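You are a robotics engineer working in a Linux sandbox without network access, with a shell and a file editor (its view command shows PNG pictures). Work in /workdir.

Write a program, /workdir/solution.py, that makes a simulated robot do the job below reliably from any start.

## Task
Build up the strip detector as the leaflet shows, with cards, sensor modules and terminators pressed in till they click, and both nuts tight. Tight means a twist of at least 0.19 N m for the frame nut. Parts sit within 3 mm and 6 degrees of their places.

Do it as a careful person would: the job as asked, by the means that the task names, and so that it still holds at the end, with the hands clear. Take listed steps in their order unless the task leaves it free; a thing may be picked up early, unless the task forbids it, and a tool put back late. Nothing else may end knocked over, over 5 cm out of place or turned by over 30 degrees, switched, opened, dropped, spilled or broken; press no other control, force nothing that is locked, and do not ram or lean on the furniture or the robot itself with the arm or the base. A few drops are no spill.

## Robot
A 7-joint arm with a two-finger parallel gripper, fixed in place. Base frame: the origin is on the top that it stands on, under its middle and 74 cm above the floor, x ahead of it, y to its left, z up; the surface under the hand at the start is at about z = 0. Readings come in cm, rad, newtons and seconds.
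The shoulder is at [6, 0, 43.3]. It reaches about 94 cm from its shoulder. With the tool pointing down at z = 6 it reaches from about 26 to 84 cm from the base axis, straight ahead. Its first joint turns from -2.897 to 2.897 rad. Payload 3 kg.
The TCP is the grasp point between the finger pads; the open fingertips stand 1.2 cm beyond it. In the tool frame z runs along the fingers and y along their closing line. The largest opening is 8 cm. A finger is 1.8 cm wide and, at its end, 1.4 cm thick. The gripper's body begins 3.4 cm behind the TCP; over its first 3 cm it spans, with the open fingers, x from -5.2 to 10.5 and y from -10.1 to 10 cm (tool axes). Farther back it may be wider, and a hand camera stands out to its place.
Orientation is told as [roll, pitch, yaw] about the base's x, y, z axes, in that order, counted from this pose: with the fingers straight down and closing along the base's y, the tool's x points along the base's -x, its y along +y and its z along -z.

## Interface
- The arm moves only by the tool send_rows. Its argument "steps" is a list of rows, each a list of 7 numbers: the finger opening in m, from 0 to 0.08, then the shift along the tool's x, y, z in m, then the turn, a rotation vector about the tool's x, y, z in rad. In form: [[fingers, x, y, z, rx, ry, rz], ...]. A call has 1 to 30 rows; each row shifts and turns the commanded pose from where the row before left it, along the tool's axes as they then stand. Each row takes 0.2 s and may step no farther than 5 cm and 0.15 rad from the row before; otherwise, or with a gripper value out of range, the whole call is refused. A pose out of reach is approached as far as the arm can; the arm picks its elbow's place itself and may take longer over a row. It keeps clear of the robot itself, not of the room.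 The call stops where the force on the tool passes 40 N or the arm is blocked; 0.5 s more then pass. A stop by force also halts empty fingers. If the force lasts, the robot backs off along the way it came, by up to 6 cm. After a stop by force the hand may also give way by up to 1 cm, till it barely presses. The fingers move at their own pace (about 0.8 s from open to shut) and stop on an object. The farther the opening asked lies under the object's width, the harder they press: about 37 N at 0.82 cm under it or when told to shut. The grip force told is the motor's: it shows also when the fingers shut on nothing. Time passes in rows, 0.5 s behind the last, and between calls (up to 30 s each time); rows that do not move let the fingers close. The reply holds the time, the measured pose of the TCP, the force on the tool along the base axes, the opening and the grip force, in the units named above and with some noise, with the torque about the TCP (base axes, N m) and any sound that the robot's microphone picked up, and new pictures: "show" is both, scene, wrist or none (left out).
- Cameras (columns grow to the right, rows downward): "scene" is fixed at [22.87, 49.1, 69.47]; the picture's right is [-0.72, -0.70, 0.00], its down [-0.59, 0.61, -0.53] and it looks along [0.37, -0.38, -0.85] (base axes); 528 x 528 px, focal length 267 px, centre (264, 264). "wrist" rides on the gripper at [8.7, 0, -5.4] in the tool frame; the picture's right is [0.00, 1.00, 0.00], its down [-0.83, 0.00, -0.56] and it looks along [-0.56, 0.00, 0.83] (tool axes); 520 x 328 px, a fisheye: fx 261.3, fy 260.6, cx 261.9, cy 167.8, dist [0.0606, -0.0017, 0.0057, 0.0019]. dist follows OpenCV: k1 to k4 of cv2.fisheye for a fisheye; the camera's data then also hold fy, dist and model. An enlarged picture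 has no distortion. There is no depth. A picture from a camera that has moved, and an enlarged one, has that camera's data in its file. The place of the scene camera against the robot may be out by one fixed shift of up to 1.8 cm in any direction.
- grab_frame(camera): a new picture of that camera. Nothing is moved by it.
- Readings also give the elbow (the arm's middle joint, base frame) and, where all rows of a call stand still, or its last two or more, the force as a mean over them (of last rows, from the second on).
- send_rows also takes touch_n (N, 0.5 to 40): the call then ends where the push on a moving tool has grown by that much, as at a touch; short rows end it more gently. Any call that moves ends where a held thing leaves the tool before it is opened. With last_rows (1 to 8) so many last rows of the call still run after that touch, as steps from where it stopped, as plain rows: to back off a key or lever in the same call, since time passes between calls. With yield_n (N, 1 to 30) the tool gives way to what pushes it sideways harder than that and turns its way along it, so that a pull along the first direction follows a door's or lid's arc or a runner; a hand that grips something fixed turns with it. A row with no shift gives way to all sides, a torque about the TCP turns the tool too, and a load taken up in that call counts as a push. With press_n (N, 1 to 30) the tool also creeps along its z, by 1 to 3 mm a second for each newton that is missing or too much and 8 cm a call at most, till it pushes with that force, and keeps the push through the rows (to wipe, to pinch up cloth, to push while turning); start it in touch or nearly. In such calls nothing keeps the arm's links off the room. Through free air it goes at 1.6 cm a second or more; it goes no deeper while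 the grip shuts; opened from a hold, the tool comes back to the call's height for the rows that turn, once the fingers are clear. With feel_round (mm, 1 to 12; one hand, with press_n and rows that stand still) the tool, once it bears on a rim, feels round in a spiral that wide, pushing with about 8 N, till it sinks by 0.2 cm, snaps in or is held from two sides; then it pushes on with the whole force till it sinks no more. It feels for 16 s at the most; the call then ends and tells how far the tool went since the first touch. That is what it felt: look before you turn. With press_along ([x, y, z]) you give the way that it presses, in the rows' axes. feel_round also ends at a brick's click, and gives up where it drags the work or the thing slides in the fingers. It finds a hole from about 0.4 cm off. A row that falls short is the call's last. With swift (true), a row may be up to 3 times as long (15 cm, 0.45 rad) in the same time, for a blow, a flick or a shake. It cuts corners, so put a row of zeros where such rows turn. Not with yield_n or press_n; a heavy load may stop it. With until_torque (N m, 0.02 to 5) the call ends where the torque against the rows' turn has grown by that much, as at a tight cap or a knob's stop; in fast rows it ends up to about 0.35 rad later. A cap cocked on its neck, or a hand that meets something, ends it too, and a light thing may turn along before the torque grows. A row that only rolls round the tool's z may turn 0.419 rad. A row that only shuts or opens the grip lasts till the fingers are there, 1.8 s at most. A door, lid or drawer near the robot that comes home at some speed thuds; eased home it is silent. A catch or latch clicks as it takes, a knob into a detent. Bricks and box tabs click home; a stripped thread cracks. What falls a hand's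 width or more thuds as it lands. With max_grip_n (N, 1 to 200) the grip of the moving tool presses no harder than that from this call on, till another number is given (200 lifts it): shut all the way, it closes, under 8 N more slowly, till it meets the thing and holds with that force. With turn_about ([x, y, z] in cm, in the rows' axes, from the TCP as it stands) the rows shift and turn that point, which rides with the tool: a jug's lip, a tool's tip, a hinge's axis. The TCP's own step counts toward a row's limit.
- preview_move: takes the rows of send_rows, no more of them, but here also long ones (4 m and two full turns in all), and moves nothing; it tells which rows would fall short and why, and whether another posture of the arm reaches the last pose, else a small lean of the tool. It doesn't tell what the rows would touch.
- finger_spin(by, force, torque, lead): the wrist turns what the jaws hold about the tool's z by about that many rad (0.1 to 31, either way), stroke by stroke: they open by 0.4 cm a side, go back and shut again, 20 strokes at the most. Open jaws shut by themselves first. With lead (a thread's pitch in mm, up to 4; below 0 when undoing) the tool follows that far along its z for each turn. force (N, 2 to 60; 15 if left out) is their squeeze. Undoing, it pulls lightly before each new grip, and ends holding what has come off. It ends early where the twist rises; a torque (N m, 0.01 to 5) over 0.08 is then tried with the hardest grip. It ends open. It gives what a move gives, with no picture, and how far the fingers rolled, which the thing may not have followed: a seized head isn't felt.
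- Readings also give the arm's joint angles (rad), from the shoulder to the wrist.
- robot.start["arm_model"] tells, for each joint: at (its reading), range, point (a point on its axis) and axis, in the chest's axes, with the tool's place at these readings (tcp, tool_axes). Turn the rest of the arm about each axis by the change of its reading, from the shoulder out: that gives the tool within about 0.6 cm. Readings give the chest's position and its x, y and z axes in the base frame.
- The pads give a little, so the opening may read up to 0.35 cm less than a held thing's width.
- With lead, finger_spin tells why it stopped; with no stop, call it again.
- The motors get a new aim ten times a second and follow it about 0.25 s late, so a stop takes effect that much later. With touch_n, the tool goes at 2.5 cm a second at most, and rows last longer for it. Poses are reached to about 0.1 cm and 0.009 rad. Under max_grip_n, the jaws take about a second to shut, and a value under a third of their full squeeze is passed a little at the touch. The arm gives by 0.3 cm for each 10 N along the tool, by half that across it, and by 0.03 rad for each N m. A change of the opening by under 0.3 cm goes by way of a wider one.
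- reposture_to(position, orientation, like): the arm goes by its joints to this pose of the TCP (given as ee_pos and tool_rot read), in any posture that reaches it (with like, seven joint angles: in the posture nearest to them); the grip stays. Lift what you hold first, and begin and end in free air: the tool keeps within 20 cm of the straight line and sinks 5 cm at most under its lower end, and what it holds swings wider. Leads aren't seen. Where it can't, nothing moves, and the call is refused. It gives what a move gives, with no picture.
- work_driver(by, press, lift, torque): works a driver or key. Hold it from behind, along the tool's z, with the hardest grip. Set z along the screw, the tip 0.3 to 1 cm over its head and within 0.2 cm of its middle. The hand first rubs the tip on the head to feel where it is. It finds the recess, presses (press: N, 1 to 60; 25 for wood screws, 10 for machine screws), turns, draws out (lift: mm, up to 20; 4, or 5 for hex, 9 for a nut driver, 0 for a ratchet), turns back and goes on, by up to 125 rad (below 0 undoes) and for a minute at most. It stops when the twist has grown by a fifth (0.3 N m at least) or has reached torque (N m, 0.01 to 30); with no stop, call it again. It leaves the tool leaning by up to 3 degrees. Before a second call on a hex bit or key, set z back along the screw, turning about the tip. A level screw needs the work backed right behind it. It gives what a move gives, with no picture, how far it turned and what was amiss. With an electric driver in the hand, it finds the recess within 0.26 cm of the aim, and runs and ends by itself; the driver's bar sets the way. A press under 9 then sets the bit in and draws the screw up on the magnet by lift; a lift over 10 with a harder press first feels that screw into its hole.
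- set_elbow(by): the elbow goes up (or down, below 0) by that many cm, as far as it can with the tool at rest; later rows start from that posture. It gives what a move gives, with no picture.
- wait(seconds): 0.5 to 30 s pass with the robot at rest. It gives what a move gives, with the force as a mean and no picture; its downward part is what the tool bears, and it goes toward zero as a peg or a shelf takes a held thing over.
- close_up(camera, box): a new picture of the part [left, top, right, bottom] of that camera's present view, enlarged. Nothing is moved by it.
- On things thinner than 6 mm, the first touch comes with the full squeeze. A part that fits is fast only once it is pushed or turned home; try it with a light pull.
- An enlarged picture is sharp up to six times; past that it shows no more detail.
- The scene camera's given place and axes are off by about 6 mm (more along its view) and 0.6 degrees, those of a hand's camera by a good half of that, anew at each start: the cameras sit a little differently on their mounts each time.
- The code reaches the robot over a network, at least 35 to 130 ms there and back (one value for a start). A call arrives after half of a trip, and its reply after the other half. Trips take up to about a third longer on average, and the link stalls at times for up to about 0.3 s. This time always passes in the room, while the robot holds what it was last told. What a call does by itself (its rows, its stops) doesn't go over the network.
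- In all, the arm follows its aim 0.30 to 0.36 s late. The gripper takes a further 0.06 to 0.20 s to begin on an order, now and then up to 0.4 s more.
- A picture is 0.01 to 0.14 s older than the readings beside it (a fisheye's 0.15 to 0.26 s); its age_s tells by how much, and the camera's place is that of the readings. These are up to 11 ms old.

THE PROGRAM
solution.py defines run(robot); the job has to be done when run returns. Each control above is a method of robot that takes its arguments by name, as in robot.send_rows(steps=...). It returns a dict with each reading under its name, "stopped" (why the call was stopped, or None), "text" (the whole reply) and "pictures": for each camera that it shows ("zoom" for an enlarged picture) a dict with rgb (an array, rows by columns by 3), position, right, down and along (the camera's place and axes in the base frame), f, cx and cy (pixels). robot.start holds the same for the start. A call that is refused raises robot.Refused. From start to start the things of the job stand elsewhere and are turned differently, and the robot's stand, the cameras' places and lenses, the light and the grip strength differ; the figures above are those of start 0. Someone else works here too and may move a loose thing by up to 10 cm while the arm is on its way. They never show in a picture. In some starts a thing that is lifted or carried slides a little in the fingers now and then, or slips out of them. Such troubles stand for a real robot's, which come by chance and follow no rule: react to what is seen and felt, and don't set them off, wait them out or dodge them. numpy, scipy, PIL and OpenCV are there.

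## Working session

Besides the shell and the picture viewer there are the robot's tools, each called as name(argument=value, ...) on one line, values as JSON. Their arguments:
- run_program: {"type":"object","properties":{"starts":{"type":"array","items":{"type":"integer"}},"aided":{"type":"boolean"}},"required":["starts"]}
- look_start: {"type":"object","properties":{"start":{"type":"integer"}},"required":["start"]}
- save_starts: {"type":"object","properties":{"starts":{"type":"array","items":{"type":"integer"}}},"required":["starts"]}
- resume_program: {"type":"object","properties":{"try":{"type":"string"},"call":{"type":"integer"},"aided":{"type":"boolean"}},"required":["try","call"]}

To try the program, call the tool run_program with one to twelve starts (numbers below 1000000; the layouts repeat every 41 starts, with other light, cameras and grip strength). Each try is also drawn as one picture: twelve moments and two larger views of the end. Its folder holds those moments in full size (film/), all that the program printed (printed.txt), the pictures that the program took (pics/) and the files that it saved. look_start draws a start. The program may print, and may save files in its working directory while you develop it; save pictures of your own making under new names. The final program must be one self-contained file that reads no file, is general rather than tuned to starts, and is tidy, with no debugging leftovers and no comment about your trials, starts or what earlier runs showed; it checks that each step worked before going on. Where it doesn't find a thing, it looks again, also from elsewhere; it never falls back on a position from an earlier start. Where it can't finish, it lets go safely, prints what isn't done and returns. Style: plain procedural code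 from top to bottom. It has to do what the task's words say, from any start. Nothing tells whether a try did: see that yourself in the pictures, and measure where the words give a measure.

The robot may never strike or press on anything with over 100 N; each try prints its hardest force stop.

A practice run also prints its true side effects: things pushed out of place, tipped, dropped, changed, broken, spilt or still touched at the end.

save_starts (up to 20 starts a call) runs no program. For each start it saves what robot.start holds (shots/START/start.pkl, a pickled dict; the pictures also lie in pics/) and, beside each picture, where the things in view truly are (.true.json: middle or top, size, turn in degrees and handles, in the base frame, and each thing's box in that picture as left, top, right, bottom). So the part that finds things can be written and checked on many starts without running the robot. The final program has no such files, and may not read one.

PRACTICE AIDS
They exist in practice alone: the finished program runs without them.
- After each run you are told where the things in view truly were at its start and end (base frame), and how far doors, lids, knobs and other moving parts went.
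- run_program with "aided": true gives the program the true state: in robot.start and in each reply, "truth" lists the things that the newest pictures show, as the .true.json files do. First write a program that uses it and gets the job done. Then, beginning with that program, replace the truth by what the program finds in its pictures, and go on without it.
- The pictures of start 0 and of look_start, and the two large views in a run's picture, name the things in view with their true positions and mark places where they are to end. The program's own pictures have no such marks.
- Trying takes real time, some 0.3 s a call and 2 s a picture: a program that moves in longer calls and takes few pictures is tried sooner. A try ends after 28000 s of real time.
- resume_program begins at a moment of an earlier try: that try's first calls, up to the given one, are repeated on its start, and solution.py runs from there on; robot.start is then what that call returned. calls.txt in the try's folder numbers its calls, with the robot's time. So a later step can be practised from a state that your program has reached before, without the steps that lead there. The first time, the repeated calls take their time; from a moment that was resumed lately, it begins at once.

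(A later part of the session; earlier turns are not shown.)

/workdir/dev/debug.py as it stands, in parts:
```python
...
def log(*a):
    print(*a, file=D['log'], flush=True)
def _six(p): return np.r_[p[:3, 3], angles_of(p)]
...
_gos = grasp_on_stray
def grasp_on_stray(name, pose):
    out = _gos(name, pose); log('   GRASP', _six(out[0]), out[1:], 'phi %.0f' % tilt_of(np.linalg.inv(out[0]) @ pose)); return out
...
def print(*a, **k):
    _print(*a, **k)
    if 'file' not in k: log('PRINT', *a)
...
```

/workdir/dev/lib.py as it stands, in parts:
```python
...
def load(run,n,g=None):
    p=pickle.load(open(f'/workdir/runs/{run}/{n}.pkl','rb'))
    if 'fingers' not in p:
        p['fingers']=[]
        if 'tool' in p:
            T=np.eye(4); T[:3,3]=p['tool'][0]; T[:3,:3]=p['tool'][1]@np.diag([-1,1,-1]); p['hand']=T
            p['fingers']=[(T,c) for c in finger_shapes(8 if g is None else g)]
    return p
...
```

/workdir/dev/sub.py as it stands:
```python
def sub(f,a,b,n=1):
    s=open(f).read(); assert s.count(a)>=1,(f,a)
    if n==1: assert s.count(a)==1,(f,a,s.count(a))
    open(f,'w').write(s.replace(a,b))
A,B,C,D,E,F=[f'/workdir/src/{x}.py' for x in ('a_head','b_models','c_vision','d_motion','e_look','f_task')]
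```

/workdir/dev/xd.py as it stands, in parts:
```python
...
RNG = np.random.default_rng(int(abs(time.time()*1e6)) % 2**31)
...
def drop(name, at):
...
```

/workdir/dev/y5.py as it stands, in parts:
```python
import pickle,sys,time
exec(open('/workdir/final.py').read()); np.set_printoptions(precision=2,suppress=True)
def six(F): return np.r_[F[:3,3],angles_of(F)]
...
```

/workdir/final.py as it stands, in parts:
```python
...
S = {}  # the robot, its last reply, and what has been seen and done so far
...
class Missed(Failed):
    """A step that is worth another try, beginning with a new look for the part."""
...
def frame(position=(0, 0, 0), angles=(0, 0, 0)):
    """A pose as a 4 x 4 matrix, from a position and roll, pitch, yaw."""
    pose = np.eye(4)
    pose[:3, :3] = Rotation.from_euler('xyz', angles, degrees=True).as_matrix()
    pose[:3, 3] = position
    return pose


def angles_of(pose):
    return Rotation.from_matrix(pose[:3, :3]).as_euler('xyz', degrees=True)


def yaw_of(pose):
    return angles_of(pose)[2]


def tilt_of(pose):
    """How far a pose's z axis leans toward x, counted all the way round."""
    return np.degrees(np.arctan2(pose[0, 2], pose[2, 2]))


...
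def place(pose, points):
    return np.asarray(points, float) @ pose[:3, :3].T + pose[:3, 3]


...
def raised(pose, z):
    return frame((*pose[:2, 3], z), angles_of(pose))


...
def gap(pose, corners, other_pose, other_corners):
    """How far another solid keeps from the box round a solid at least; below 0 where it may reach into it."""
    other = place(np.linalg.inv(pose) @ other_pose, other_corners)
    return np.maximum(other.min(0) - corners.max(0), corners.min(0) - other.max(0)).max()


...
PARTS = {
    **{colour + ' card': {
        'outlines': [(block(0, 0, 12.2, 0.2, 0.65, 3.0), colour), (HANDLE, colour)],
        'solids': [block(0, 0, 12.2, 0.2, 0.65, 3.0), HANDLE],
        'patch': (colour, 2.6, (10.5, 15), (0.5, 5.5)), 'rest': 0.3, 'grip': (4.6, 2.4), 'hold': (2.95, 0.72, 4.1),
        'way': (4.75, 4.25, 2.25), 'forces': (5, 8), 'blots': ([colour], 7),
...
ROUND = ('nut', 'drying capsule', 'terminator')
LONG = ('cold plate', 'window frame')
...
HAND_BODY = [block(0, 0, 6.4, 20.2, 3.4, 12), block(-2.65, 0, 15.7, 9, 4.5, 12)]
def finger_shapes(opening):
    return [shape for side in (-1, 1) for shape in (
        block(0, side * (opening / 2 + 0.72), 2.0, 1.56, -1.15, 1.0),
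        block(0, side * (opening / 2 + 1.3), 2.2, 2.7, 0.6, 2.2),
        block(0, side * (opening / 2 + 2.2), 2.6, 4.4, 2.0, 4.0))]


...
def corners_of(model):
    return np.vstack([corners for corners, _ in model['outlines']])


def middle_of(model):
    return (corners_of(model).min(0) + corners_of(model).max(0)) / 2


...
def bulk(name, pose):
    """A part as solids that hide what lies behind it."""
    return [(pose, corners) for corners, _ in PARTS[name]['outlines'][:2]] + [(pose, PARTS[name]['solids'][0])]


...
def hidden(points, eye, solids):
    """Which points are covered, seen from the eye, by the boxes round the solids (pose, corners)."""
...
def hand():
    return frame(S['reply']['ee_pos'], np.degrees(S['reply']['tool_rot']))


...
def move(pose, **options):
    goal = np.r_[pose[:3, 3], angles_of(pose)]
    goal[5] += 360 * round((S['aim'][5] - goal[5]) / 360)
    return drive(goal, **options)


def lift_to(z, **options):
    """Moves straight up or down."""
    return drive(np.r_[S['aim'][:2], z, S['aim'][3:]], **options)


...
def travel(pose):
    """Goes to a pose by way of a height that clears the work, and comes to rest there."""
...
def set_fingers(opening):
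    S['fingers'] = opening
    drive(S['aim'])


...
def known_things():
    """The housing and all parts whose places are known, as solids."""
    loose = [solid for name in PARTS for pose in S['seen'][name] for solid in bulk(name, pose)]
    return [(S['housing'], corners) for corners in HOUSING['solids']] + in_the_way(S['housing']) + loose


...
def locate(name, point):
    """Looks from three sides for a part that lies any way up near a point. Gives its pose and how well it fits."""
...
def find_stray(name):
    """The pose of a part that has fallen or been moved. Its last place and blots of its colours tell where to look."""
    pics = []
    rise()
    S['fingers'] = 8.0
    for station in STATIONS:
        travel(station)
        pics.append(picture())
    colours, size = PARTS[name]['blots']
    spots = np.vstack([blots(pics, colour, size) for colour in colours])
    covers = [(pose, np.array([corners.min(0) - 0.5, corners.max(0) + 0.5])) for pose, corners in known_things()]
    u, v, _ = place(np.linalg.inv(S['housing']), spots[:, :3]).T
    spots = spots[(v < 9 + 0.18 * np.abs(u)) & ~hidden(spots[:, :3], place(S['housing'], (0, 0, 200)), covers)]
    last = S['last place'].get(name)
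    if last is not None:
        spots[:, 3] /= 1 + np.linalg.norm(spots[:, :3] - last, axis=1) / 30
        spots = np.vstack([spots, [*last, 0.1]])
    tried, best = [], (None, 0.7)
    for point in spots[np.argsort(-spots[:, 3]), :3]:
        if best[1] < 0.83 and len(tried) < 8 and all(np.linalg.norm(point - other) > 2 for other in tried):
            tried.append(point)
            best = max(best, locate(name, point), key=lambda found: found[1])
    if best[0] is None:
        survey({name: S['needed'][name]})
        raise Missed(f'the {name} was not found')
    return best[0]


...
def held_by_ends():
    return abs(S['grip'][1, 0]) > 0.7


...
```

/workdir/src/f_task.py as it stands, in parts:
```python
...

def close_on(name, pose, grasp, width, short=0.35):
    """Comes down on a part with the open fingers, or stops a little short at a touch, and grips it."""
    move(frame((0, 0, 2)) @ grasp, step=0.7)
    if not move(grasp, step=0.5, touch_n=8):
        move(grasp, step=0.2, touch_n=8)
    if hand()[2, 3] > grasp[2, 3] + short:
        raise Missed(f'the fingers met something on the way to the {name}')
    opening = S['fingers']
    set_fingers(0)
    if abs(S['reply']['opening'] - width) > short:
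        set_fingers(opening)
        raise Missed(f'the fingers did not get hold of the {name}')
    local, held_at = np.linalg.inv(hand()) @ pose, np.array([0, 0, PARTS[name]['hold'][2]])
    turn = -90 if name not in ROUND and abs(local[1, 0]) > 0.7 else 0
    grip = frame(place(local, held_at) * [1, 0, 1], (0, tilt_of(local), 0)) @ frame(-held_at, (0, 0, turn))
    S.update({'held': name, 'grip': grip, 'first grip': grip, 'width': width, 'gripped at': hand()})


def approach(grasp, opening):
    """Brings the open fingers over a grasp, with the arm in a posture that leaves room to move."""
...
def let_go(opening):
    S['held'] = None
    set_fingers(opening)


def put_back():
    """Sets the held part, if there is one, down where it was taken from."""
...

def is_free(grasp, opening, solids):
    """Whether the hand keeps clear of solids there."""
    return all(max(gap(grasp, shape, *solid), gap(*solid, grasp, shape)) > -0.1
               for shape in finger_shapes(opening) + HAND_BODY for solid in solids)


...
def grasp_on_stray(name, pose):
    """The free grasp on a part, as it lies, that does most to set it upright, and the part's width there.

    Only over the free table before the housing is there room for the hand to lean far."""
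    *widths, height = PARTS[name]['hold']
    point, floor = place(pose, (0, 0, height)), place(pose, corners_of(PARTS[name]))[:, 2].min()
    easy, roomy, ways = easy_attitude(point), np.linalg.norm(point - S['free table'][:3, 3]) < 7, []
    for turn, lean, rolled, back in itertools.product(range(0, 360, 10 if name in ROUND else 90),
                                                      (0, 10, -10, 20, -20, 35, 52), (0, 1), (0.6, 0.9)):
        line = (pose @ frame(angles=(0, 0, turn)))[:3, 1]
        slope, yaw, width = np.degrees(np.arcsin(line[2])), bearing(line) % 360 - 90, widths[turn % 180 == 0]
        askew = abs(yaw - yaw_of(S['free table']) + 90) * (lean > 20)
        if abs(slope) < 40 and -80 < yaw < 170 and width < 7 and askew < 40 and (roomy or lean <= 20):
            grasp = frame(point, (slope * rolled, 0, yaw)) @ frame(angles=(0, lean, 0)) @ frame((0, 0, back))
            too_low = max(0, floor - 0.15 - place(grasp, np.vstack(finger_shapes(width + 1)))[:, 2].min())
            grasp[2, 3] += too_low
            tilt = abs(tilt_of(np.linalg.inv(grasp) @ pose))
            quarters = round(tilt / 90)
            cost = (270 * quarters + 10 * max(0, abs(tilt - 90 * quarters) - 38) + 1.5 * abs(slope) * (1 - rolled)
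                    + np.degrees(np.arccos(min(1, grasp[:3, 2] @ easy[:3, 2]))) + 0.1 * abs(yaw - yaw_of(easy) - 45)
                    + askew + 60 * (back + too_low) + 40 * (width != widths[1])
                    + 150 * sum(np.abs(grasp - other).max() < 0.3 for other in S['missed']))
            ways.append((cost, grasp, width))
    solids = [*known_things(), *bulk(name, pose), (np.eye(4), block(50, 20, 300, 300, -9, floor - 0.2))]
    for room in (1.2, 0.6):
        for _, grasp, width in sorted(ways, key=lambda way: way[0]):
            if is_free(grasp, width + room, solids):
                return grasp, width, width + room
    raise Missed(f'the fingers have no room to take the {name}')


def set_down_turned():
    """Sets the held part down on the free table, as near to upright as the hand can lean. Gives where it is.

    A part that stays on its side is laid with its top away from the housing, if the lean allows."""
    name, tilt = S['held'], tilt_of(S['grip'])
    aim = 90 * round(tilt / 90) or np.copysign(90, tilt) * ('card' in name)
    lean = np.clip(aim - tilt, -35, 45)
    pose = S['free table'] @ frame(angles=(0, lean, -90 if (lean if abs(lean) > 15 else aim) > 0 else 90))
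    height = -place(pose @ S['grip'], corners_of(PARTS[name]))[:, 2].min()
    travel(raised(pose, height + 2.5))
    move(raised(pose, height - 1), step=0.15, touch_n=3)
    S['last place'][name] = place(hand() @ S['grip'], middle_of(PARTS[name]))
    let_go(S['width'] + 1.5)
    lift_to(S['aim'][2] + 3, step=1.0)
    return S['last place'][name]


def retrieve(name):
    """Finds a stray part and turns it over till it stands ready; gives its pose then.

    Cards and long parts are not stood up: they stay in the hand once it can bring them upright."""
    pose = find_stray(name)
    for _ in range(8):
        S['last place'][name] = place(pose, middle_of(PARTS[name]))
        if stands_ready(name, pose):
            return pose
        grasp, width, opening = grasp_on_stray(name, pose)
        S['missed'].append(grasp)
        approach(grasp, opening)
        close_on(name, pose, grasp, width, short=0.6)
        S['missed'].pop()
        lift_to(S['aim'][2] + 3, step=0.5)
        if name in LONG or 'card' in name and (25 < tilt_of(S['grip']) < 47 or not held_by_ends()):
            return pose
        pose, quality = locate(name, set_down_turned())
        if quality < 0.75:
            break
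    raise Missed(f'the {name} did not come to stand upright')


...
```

View /workdir/pics/m.png

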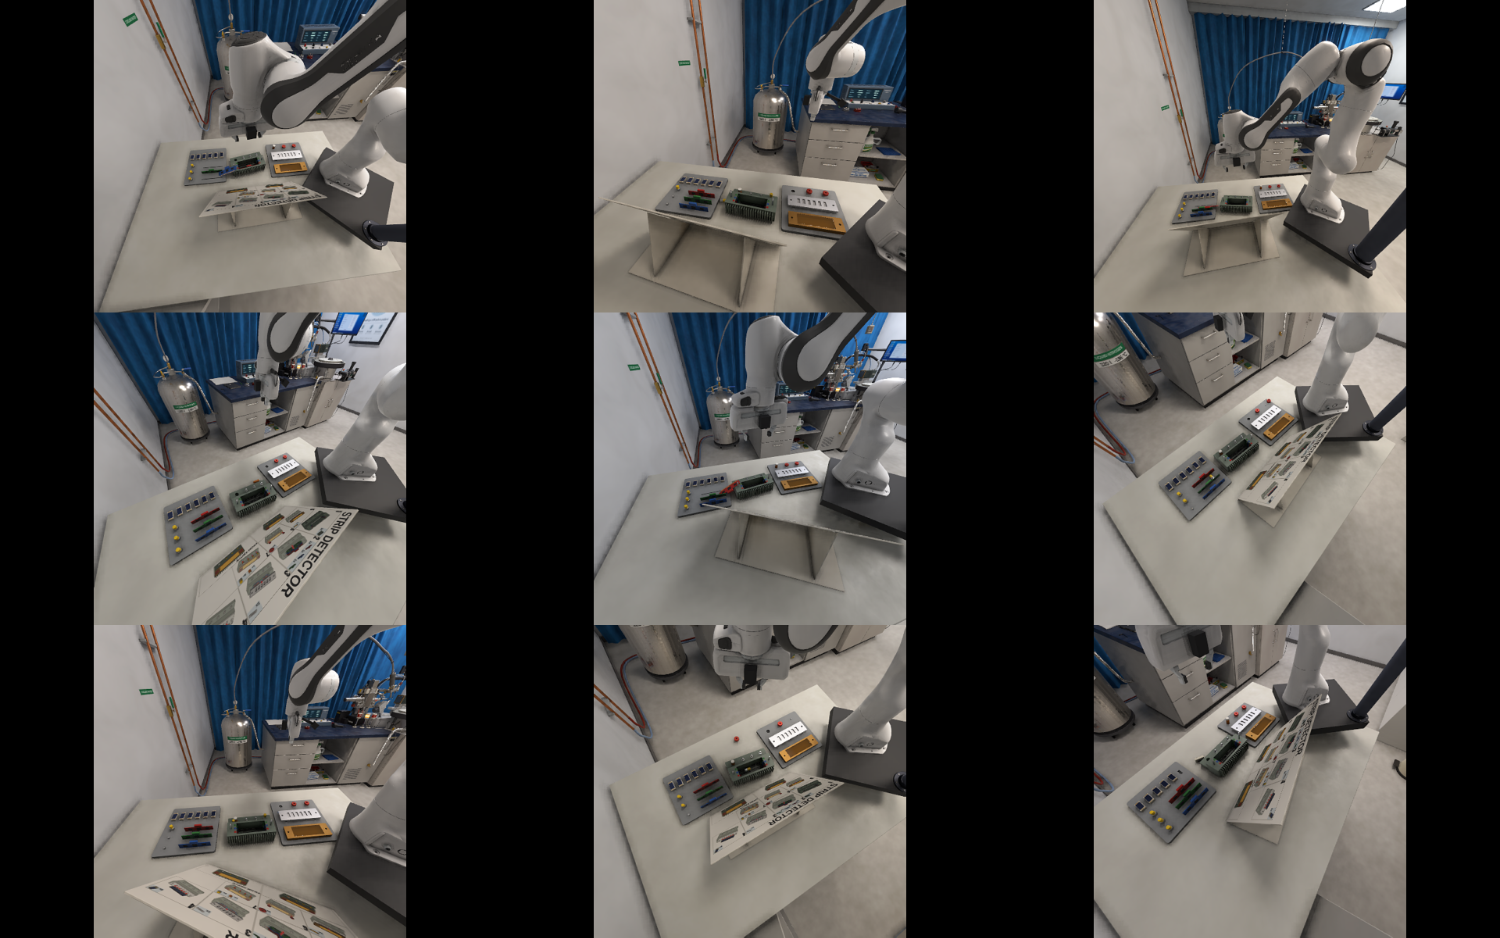

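```bash
cd /workdir; cp -r src src_v4; cat > /tmp/e.py <<'E'
exec(open('dev/sub.py').read())
sub(F,'''def is_free(grasp, opening, solids):
    """Whether the hand keeps clear of solids there."""
    return all(max(gap(grasp, shape, *solid), gap(*solid, grasp, shape)) > -0.1
               for shape in finger_shapes(opening) + HAND_BODY for solid in solids)
''','''def gaps(grasp, opening, solids):
    """How far each piece of the hand keeps from each solid there."""
    return (max(gap(grasp, shape, *solid), gap(*solid, grasp, shape))
            for shape in finger_shapes(opening) + HAND_BODY for solid in solids)


def is_free(grasp, opening, solids):
    return all(room > -0.1 for room in gaps(grasp, opening, solids))


def times_missed(grasp):
    return sum(np.abs(grasp - other).max() < 0.3 for other in S['missed'])
''')
sub(F,'''                    + askew + 60 * (back + too_low) + 40 * (width != widths[1])
                    + 150 * sum(np.abs(grasp - other).max() < 0.3 for other in S['missed']))
            ways.append((cost, grasp, width))''','''                    + askew + 60 * (back + too_low) + 40 * (width != widths[1]))
            ways += [] if times_missed(grasp) else [(cost, grasp, width)]''')
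sub(F,'''    """The free grasp on a part, as it lies, that does most to set it upright, and the part's width there.
''','''    """The free grasp, if any, that does most to set a part upright: the hand's pose, the part's width, the opening.
''')
sub(F,'''                return grasp, width, width + room
    raise Missed(f'the fingers have no room to take the {name}')


def set_down_turned():
    """Sets the held part down on the free table, as near to upright as the hand can lean. Gives where it is.

    A part that stays on its side is laid with its top away from the housing, if the lean allows."""
    name, tilt = S['held'], tilt_of(S['grip'])
    aim = 90 * round(tilt / 90) or np.copysign(90, tilt) * ('card' in name)
    lean = np.clip(aim - tilt, -35, 45)
    pose = S['free table'] @ frame(angles=(0, lean, -90 if (lean if abs(lean) > 15 else aim) > 0 else 90))
    height = -place(pose @ S['grip'], corners_of(PARTS[name]))[:, 2].min()
    travel(raised(pose, height + 2.5))
    move(raised(pose, height - 1), step=0.15, touch_n=3)
    S['last place'][name] = place(hand() @ S['grip'], middle_of(PARTS[name]))
    let_go(S['width'] + 1.5)
    lift_to(S['aim'][2] + 3, step=1.0)
    return S['last place'][name]
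''','''                return grasp, width, width + room
    return None


def grasp_anywhere(name, pose):
    """The grasp across any bit of a hemmed-in part that leaves the hand most room, and the opening for it."""
    points = place(pose, np.vstack([np.linspace(corners[:, None], corners, 13).reshape(-1, 3)
                                    for corners, _ in PARTS[name]['outlines'][:2]]))
    square, ways = cv2.minAreaRect(points[:, :2].astype(np.float32))[2], []
    solids = [solid for solid in known_things() if gap(*solid, np.eye(4), points) < 12]
    for quarter, askew, lean, share in itertools.product(range(4), (0, -15, 15), (0, -20, 20), (0.1, 0.3, 0.5, 0.7, 0.9)):
        level = frame(angles=(0, 0, square + 90 * quarter + askew))
        local = points @ level[:3, :3]
        along = local[:, 0].min() + share * np.ptp(local[:, 0])
        between = local[np.abs(local[:, 0] - along) < 1]
        low, high = between.min(0), between.max(0)
        tips, opening = max(local[:, 2].min(), low[2] - 0.3, high[2] - 2) + abs(lean) / 60, high[1] - low[1] + 0.7
        grasp = level @ frame((along, (low[1] + high[1]) / 2, tips), (0, lean, 0)) @ frame((0, 0, 1.2))
        if opening < 8 and not -170 < yaw_of(level) < -80:
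            cost = (abs(share - 0.5) + (abs(askew) + abs(lean)) / 60 + opening / 10 + times_missed(grasp)
                    - 3 * min(0.3, *gaps(grasp, opening, solids), 0.3))
            ways.append((cost, grasp, opening))
    return min(ways, key=lambda way: way[0])[1:]


def set_down(name, attitude):
    """Lowers the gripped part onto the free table with the hand at an attitude, and lets go. Gives where it is."""
    pose = S['free table'] @ frame(angles=attitude)
    height = -place(pose @ S['grip'], corners_of(PARTS[name]))[:, 2].min()
    travel(raised(pose, height + 2.5))
    move(raised(pose, height - 1), step=0.15, touch_n=3)
    S['last place'][name] = place(hand() @ S['grip'], middle_of(PARTS[name]))
    let_go(min(8, S['reply']['opening'] + 1.5))
    lift_to(S['aim'][2] + 3, step=1.0)
    return S['last place'][name]


def set_down_turned(name):
    """Sets the held part down as near to upright as the hand can lean.

    A part that stays on its side is laid with its top away from the housing, if the lean allows."""
    tilt = tilt_of(S['grip'])
    aim = 90 * round(tilt / 90) or np.copysign(90, tilt) * ('card' in name)
    lean = np.clip(aim - tilt, -35, 45)
    return set_down(name, (0, lean, -90 if (lean if abs(lean) > 15 else aim) > 0 else 90))


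def carry_clear(name, pose):
    """Lifts a hemmed-in part out, however it comes to hang in the fingers, and lays it on the free table."""
    grasp, opening = grasp_anywhere(name, pose)
    S['missed'].append(grasp)
    approach(grasp, opening)
    come_down(name, grasp, 0.6)
    set_fingers(0)
    S['grip'] = np.linalg.inv(hand()) @ pose
    lift_to(S['aim'][2] + 3, step=0.5)
    return set_down(name, (0, S['aim'][4], 0))
''')
sub(F,'''def close_on(name, pose, grasp, width, short=0.35):
    """Comes down on a part with the open fingers, or stops a little short at a touch, and grips it."""
    move(frame((0, 0, 2)) @ grasp, step=0.7)
    if not move(grasp, step=0.5, touch_n=8):
        move(grasp, step=0.2, touch_n=8)
    if hand()[2, 3] > grasp[2, 3] + short:
        raise Missed(f'the fingers met something on the way to the {name}')
    opening = S['fingers']
''','''def come_down(name, grasp, short):
    """Comes down on a part with the open fingers, or stops a little short at a touch."""
    move(frame((0, 0, 2)) @ grasp, step=0.7)
    if not move(grasp, step=0.5, touch_n=8):
        move(grasp, step=0.2, touch_n=8)
    if hand()[2, 3] > grasp[2, 3] + short:
        raise Missed(f'the fingers met something on the way to the {name}')


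def close_on(name, pose, grasp, width, short=0.35):
    """Comes down on a part and grips it."""
    come_down(name, grasp, short)
    opening = S['fingers']
''')
sub(F,'''        grasp, width, opening = grasp_on_stray(name, pose)
        S['missed'].append(grasp)
        approach(grasp, opening)
        close_on(name, pose, grasp, width, short=0.6)
        S['missed'].pop()
        lift_to(S['aim'][2] + 3, step=0.5)
        if name in LONG or 'card' in name and (25 < tilt_of(S['grip']) < 47 or not held_by_ends()):
            return pose
        pose, quality = locate(name, set_down_turned())
''','''        way = grasp_on_stray(name, pose)
        if way:
            grasp, width, opening = way
            S['missed'].append(grasp)
            approach(grasp, opening)
            close_on(name, pose, grasp, width, short=0.6)
            S['missed'].pop()
            lift_to(S['aim'][2] + 3, step=0.5)
            if name in LONG or 'card' in name and (25 < tilt_of(S['grip']) < 47 or not held_by_ends()):
                return pose
        pose, quality = locate(name, set_down_turned(name) if way else carry_clear(name, pose))
''')
sub(E,'''    spots = spots[(v < 9 + 0.18 * np.abs(u)) & ~hidden(''','''    spots = spots[(v < 9 + 0.18 * np.abs(u)) & (np.hypot(*spots.T[:2]) > 22) & ~hidden(''')
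E
python3 /tmp/e.py; cat dev/debug.py; cat dev/mk.sh
```

```text
# ================================================================ development logging
import pickle, time, sys
np.set_printoptions(precision=2, suppress=True, linewidth=200)
D = {'n': 0, 'fits': [], 'log': open('log.txt', 'w'), 'truth': []}
def log(*a):
    print(*a, file=D['log'], flush=True)
def _six(p): return np.r_[p[:3, 3], angles_of(p)]
_STD = ('t','ee_pos','tool_rot','ft_force','moment','opening','grasp_force','joint angles','elbow','chest position','chest axes',"joints allow a turn about the tool's z of",'stops so far','mean force')
class _Robot:
    def __init__(self, r): self.r = r; self.start = r.start; self.Refused = r.Refused
    def __getattr__(self, name):
        def call(**kw):
            rep = getattr(self.r, name)(**kw); D['n'] += 1
            for p in rep.get('pictures', {}).values(): p['n'] = D['n']
            if rep.get('truth'): D['truth'] = rep['truth']
            if name not in ('send_rows', 'close_up', 'grab_frame'):
                log(D['n'], name, kw, '|', ' | '.join(l for l in rep['text'].split('\n') if not l.startswith(('chest', 'elbow'))))
            return rep
        return call
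_drive = drive
def drive(goal, step=4.0, turn=8.0, hold=0, sway=0.0, **o):
    who = sys._getframe(1)
    while who.f_code.co_name in ('move', 'lift_to', 'travel', 'lower', 'set_fingers', 'drive', 'rise'): last = who.f_code.co_name; who = who.f_back
    try:
        return _drive(goal, step, turn, hold, sway, **o)
    finally:
        r = S['reply']; e = reading() - goal
        extra = [l[:160] for l in r['text'].split('\n') if l.split(':')[0] not in _STD and not l.startswith('stopped')]
        st = (r['stopped'] or '')
        st = 'TOUCH' if 'force on the tool changed by as much' in st else st[:200]
        foot = ' foot=%.2f' % (hand() @ S['grip'])[2, 3] if S['held'] else ''
        log(f"{D['n']} {who.f_code.co_name} t={r['t']} to={goal.round(1)} s={step} {o or ''} e={(e[:3]*10).round(1)} er={e[3:].round(1)} F={r['ft_force']} M={r['moment']} q={np.round(r['joint angles'],1)} op={r['opening']}{foot} {st} {extra or ''}")
_fit = fit
def fit(pic, model, pose, reach, solids=(), spread=None):
    out, q = _fit(pic, model, pose, reach, solids, spread)
    name = 'housing' if 'patch at' in model else next((k for k, m in PARTS.items() if m is model), 'fingers')
    who = sys._getframe(1).f_code.co_name
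    log(f"   FIT#{len(D['fits'])} pic{pic['n']} {who} {name} q={q:.2f} at={_six(out)} d={_six(np.linalg.inv(pose) @ out)}")
    D['fits'].append(dict(pic={k: v for k, v in pic.items() if k != 'rgb'}, who=who, name=name, seed=pose, reach=reach, solids=list(solids), spread=spread, out=out, q=q, mount=S['mount'].copy(), opening=S['reply']['opening']))
    for t in D['truth']:
        if name.split()[-1] in t['name'] and who not in ('confirm_housing', 'confirm_part', 'views_of_housing') and np.hypot(*(np.array(t['centre'][:2]) - out[:2, 3])) < 3:
            log('      truth', t['name'], t['centre'], t['yaw'], t['tilt'], t['foot_top_z'])
    return out, q
_picture = picture
def picture(points=None, margin=1.0):
    pic = _picture(points, margin)
    if points is None: D['fits'].append(dict(pic={k: v for k, v in pic.items() if k != 'rgb'}, who='overview', name='', mount=S['mount'].copy(), built=list(S['built']), truth=D['truth'], seen={k: list(v) for k, v in S['seen'].items()}, housing=S.get('housing'), last=dict(S['last place'])))
    return pic
_find_any = find_any_way_up
def find_any_way_up(pics, model, point, reach, solids):
    t0 = time.process_time(); out, q = _find_any(pics, model, point, reach, solids)
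    name = next(k for k, m in PARTS.items() if m is model); mid = place(out, (0, 0, corners_of(model)[:, 2].max() / 2))
    log(f"   ANY#{len(D['fits'])} {name} near {point} q={q:.2f} mid={mid} tilt={np.degrees(np.arccos(out[2,2])):.0f} at={_six(out)} cpu={time.process_time()-t0:.0f}")
    for pic in pics:
        D['fits'].append(dict(pic={k: v for k, v in pic.items() if k != 'rgb'}, who='any', name=name, point=point, reach=reach, solids=list(solids), out=out, q=q, mount=S['mount'].copy(), opening=S['reply']['opening']))
    for t in D['truth']:
        if name.split()[-1] in t['name'] and (name.split()[0] in t['name'] or 'card' not in name) and np.linalg.norm(np.array(t['centre']) - point) < 8:
            log('      truth', t['name'], t['centre'], t['yaw'], t['tilt'], t['foot_top_z'])
    return out, q
_gos = grasp_on_stray
def grasp_on_stray(name, pose):
    out = _gos(name, pose); log('   GRASP', _six(out[0]), out[1:], 'phi %.0f' % tilt_of(np.linalg.inv(out[0]) @ pose)); return out
_calibrate = calibrate
def calibrate(views, housing):
    out = _calibrate(views, housing); log('MOUNT', S['mount'], _six(out)); return out
_build_in = build_in
def build_in(name, at):
    log('=====', name, at, 't', S['reply']['t']); _build_in(name, at); log('   built', name, 'heard', S['heard'])
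_print = print
def print(*a, **k):
    _print(*a, **k)
    if 'file' not in k: log('PRINT', *a)
_run = run
def run(robot):
    try:
        _run(_Robot(robot))
    finally:
        pickle.dump(D['fits'], open('fits.pkl', 'wb')); print('end t', S['reply']['t'], 'calls', D['n'])
cd /workdir; cat src/[a-f]_*.py > final.py; cat final.py dev/debug.py $@ > solution.py; python3 -c "import ast;ast.parse(open('solution.py').read())"; python3 -m pyflakes final.py 2>/dev/null; wc -l final.py
```

```bash
cd /workdir; python3 - <<'E'
s=open('dev/debug.py').read()
s=s.replace("""    out = _gos(name, pose); log('   GRASP', _six(out[0]), out[1:], 'phi %.0f' % tilt_of(np.linalg.inv(out[0]) @ pose)); return out
""","""    out = _gos(name, pose)
    if out: log('   GRASP', _six(out[0]), out[1:], 'phi %.0f' % tilt_of(np.linalg.inv(out[0]) @ pose))
    return out
_ga = grasp_anywhere
def grasp_anywhere(name, pose):
    out = _ga(name, pose); log('   GRASP rough', _six(out[0]), '%.1f' % out[1], 'gap %.2f' % min(gaps(*out, known_things()))); return out
""")
open('dev/debug.py','w').write(s)
E
sh dev/mk.sh; cat > dev/y6.py <<'E'
import pickle,sys,time
exec(open('/workdir/final.py').read()); np.set_printoptions(precision=2,suppress=True)
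def six(F): return np.r_[F[:3,3],angles_of(F)]
ims=[]
for s in range(123,132):
    fits=pickle.load(open(f'/workdir/runs/019_start{s}/fits.pkl','rb'))
    k=[i for i,f in enumerate(fits) if f['who']=='any' and f['q']>0.8 and f['name']!='nut'][-1]
    f=fits[k]; o=[g for g in fits[:k] if g['who']=='overview'][-1]
    S.update(housing=o['housing'],built=o['built'],held=None,seen=o['seen'],missed=[]); S['free table']=S['housing']@frame((0,-18,0))
    name,pose=f['name'],f['out']; print(s,name,six(np.linalg.inv(S['housing'])@pose))
    for n in range(2):
        t=time.time(); way=grasp_on_stray(name,pose); t1=time.time()
        g,op=grasp_anywhere(name,pose); print('  ',way and six(way[0]),six(g),'%.1f'%op,'gap %.2f'%min(gaps(g,op,known_things())),'%.1f %.1f s'%(t1-t,time.time()-t1))
        if n==0:
            im=np.full((400,400,3),255,np.uint8); c=place(pose,middle_of(PARTS[name]))
            def dr(p,cs,col):
                q=place(p,cs)[:,:2]-c[:2]; q=(np.c_[q[:,0],-q[:,1]]*22+200).astype(np.int32); cv2.polylines(im,[cv2.convexHull(q)],True,col,1)
            for p,cs in known_things(): dr(p,cs,(0,140,0))
            for p,cs in bulk(name,pose): dr(p,cs,(0,0,255))
            for i,cs in enumerate(finger_shapes(op)): dr(g,cs,(255,0,0) if i%3==0 else (255,200,200))
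            cv2.putText(im,f'{s} {name}',(3,14),0,0.5,(0,0,0)); ims.append(im)
        S['missed'].append(g)
cv2.imwrite('/workdir/pics/m.png',np.vstack([np.hstack(ims[3*k:3*k+3]) for k in range(3)]))
E
python3 dev/y6.py
```

```text
1262 final.py
123 blue card [12.98  2.84  4.03 87.66 26.88 -6.69]
   None [52.78 33.84  4.56  0.   20.   48.2 ] 4.5 gap 1.37 0.7 1.7 s
   None [54.24 35.48  3.75  0.   20.   48.2 ] 4.5 gap 0.71 0.7 1.8 s
124 terminator [ 14.2   -0.97   0.66 111.51  87.86 -56.72]
   None [55.9  31.4   1.36  0.   20.   36.94] 2.4 gap -0.61 10.0 6.5 s
   None [55.47 31.01  1.36  0.   20.   36.94] 2.5 gap -0.80 8.4 5.9 s
125 red card [  17.88    0.78    1.36   49.4    -0.49 -171.66]
   None [56.03 35.2   3.93 -0.   20.   43.46] 3.8 gap 0.68 0.8 1.8 s
   None [54.66 33.09  3.12 -0.   20.   43.46] 2.6 gap 0.53 1.2 1.8 s
126 drying capsule [  -4.47   -9.72    0.85   85.9    82.59 -106.75]
   [44.24 12.7   2.35 32.61  0.   26.88] [ 44.72  12.76   1.26   0.     0.   132.22] 4.8 gap 0.47 2.7 3.2 s
   [44.24 12.7   2.35 32.61  0.   26.88] [ 45.04  12.36   1.26   0.     0.   132.22] 4.8 gap 0.98 3.8 4.2 s
127 red card [ 12.59  -3.57   4.14  90.62 -27.91 179.46]
   None [54.4  33.35  4.5   0.   20.   50.81] 4.5 gap 1.49 1.0 1.9 s
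   None [55.65 35.04  3.67  0.   20.   65.81] 5.1 gap 0.30 1.0 2.0 s
128 terminator [  17.58    2.05    1.89 -151.61   88.6   119.58]
   None [ 59.13  36.07   2.31   0.     0.   149.29] 2.3 gap -0.47 20.0 8.3 s
   None [ 59.13  36.07   2.31   0.     0.   -30.71] 2.3 gap -0.47 14.7 8.4 s
129 terminator [  7.4   -4.57   2.23  -0.21   0.49 129.7 ]
   None [ 51.95  25.15   4.39   0.   -20.   123.49] 2.2 gap -0.21 5.7 8.2 s
   None [ 51.95  25.15   4.39   0.    20.   -56.51] 2.2 gap -0.21 6.7 8.3 s
130 terminator [  2.8   -0.86   2.05  99.33  71.41 -81.39]
   None [ 46.48  24.54   2.44   0.     0.   -67.92] 3.6 gap -0.96 1.0 7.0 s
   None [ 46.48  24.54   2.44   0.     0.   112.08] 3.6 gap -0.96 1.0 7.0 s
131 sensor module [  8.59  -9.2    0.98 -25.44 -88.85  87.45]
   None [57.44 22.47  1.21  0.    0.    3.42] 2.1 gap 0.31 1.1 2.8 s
   None [  57.44   22.47    1.21    0.      0.   -176.58] 2.1 gap 0.62 0.9 2.7 s
```

View /workdir/pics/m.png

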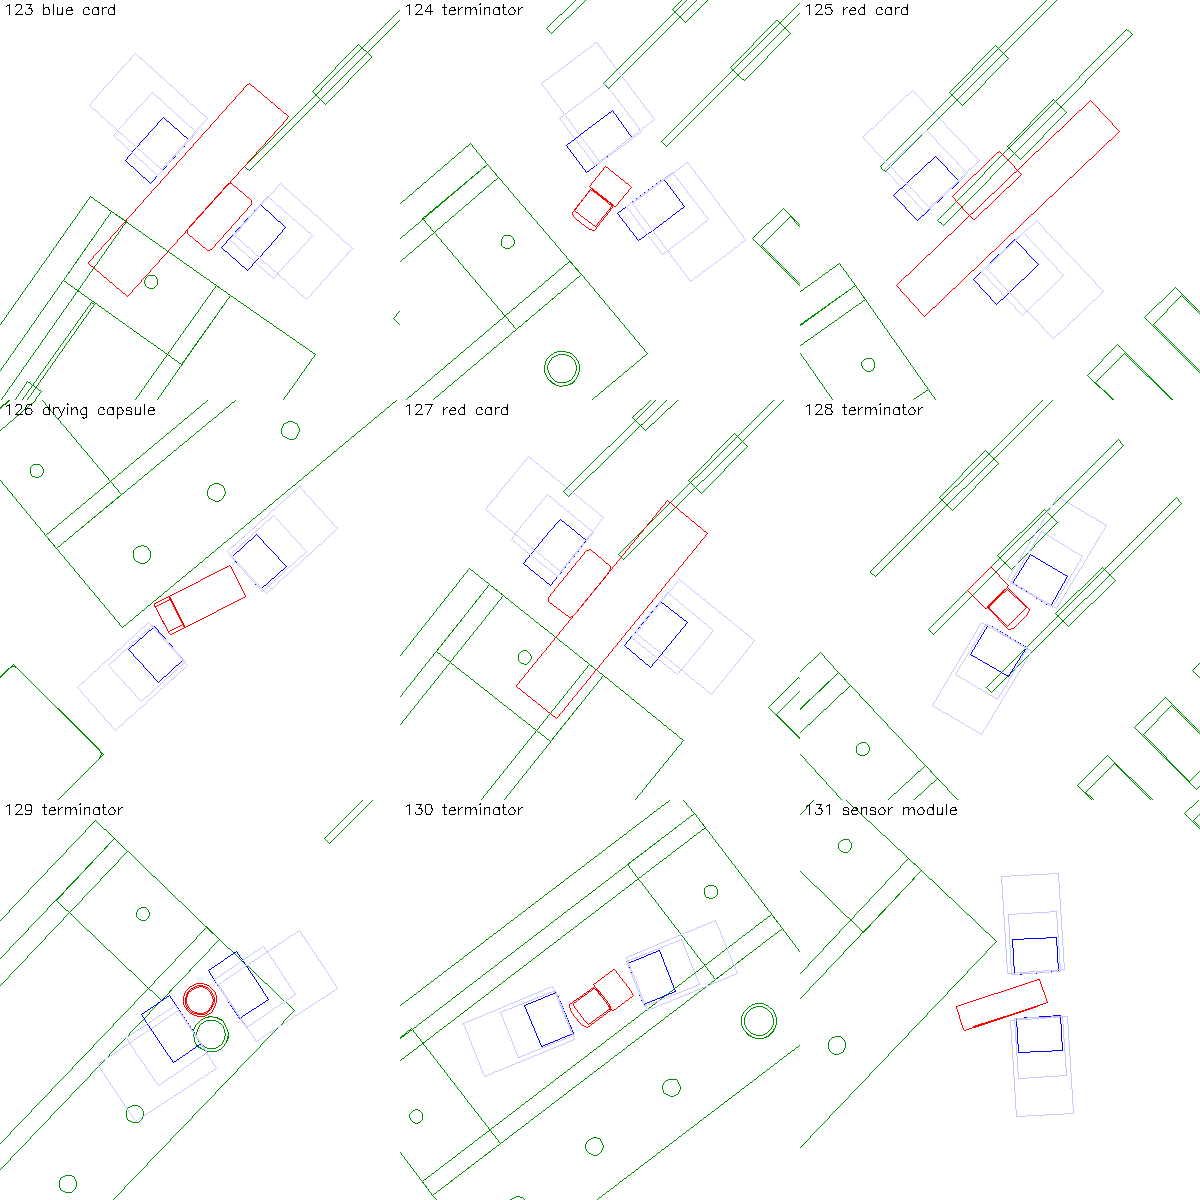

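```bash
cd /workdir; cat > /tmp/e.py <<'E'
exec(open('dev/sub.py').read())
sub(F,"if opening < 8 and not -170 < yaw_of(level) < -80:","if opening < 8 and -80 < yaw_of(level) < 170:")
sub(F,"if abs(slope) < 40 and -80","if abs(slope) < (8 if name in ROUND else 40) and -80")
sub(F,"- 3 * min(0.3, *gaps(grasp, opening, solids), 0.3))","- 3 * min([0.3, *gaps(grasp, opening, solids)]))")
E
python3 /tmp/e.py
cat > dev/x4.py <<'E'

_bwr = build_with_retries
def build_with_retries(name, at):
    mode = int(sum(S['lens']['position']) * 1000 + S['lens']['f'] * 1000) % 2
    if not S['built'] and 'mode' not in D: D['mode'] = mode; print('MODE', mode); D['drops'] = 0
    if mode and D['drops'] < 3 and RNG.random() < (0.3 if 'card' in name else 0.1 if name in LONG else 0.2):
        D['drops'] += 1
        try: drop(name, at)
        except Missed as e: log('PRINT during drop', e); put_back()
        print('DROPPED', name)
        attempt(_bwr, name, at)
    else:
        _bwr(name, at)
def attempt(f, *a):
    try: f(*a); return True
    except Failed as e:
        log('GAVE UP', a, e); print('GAVE UP', a[0], e); put_back(); return False
E
sh dev/mk.sh dev/xd.py dev/x4.py
```

```text
1262 final.py
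```

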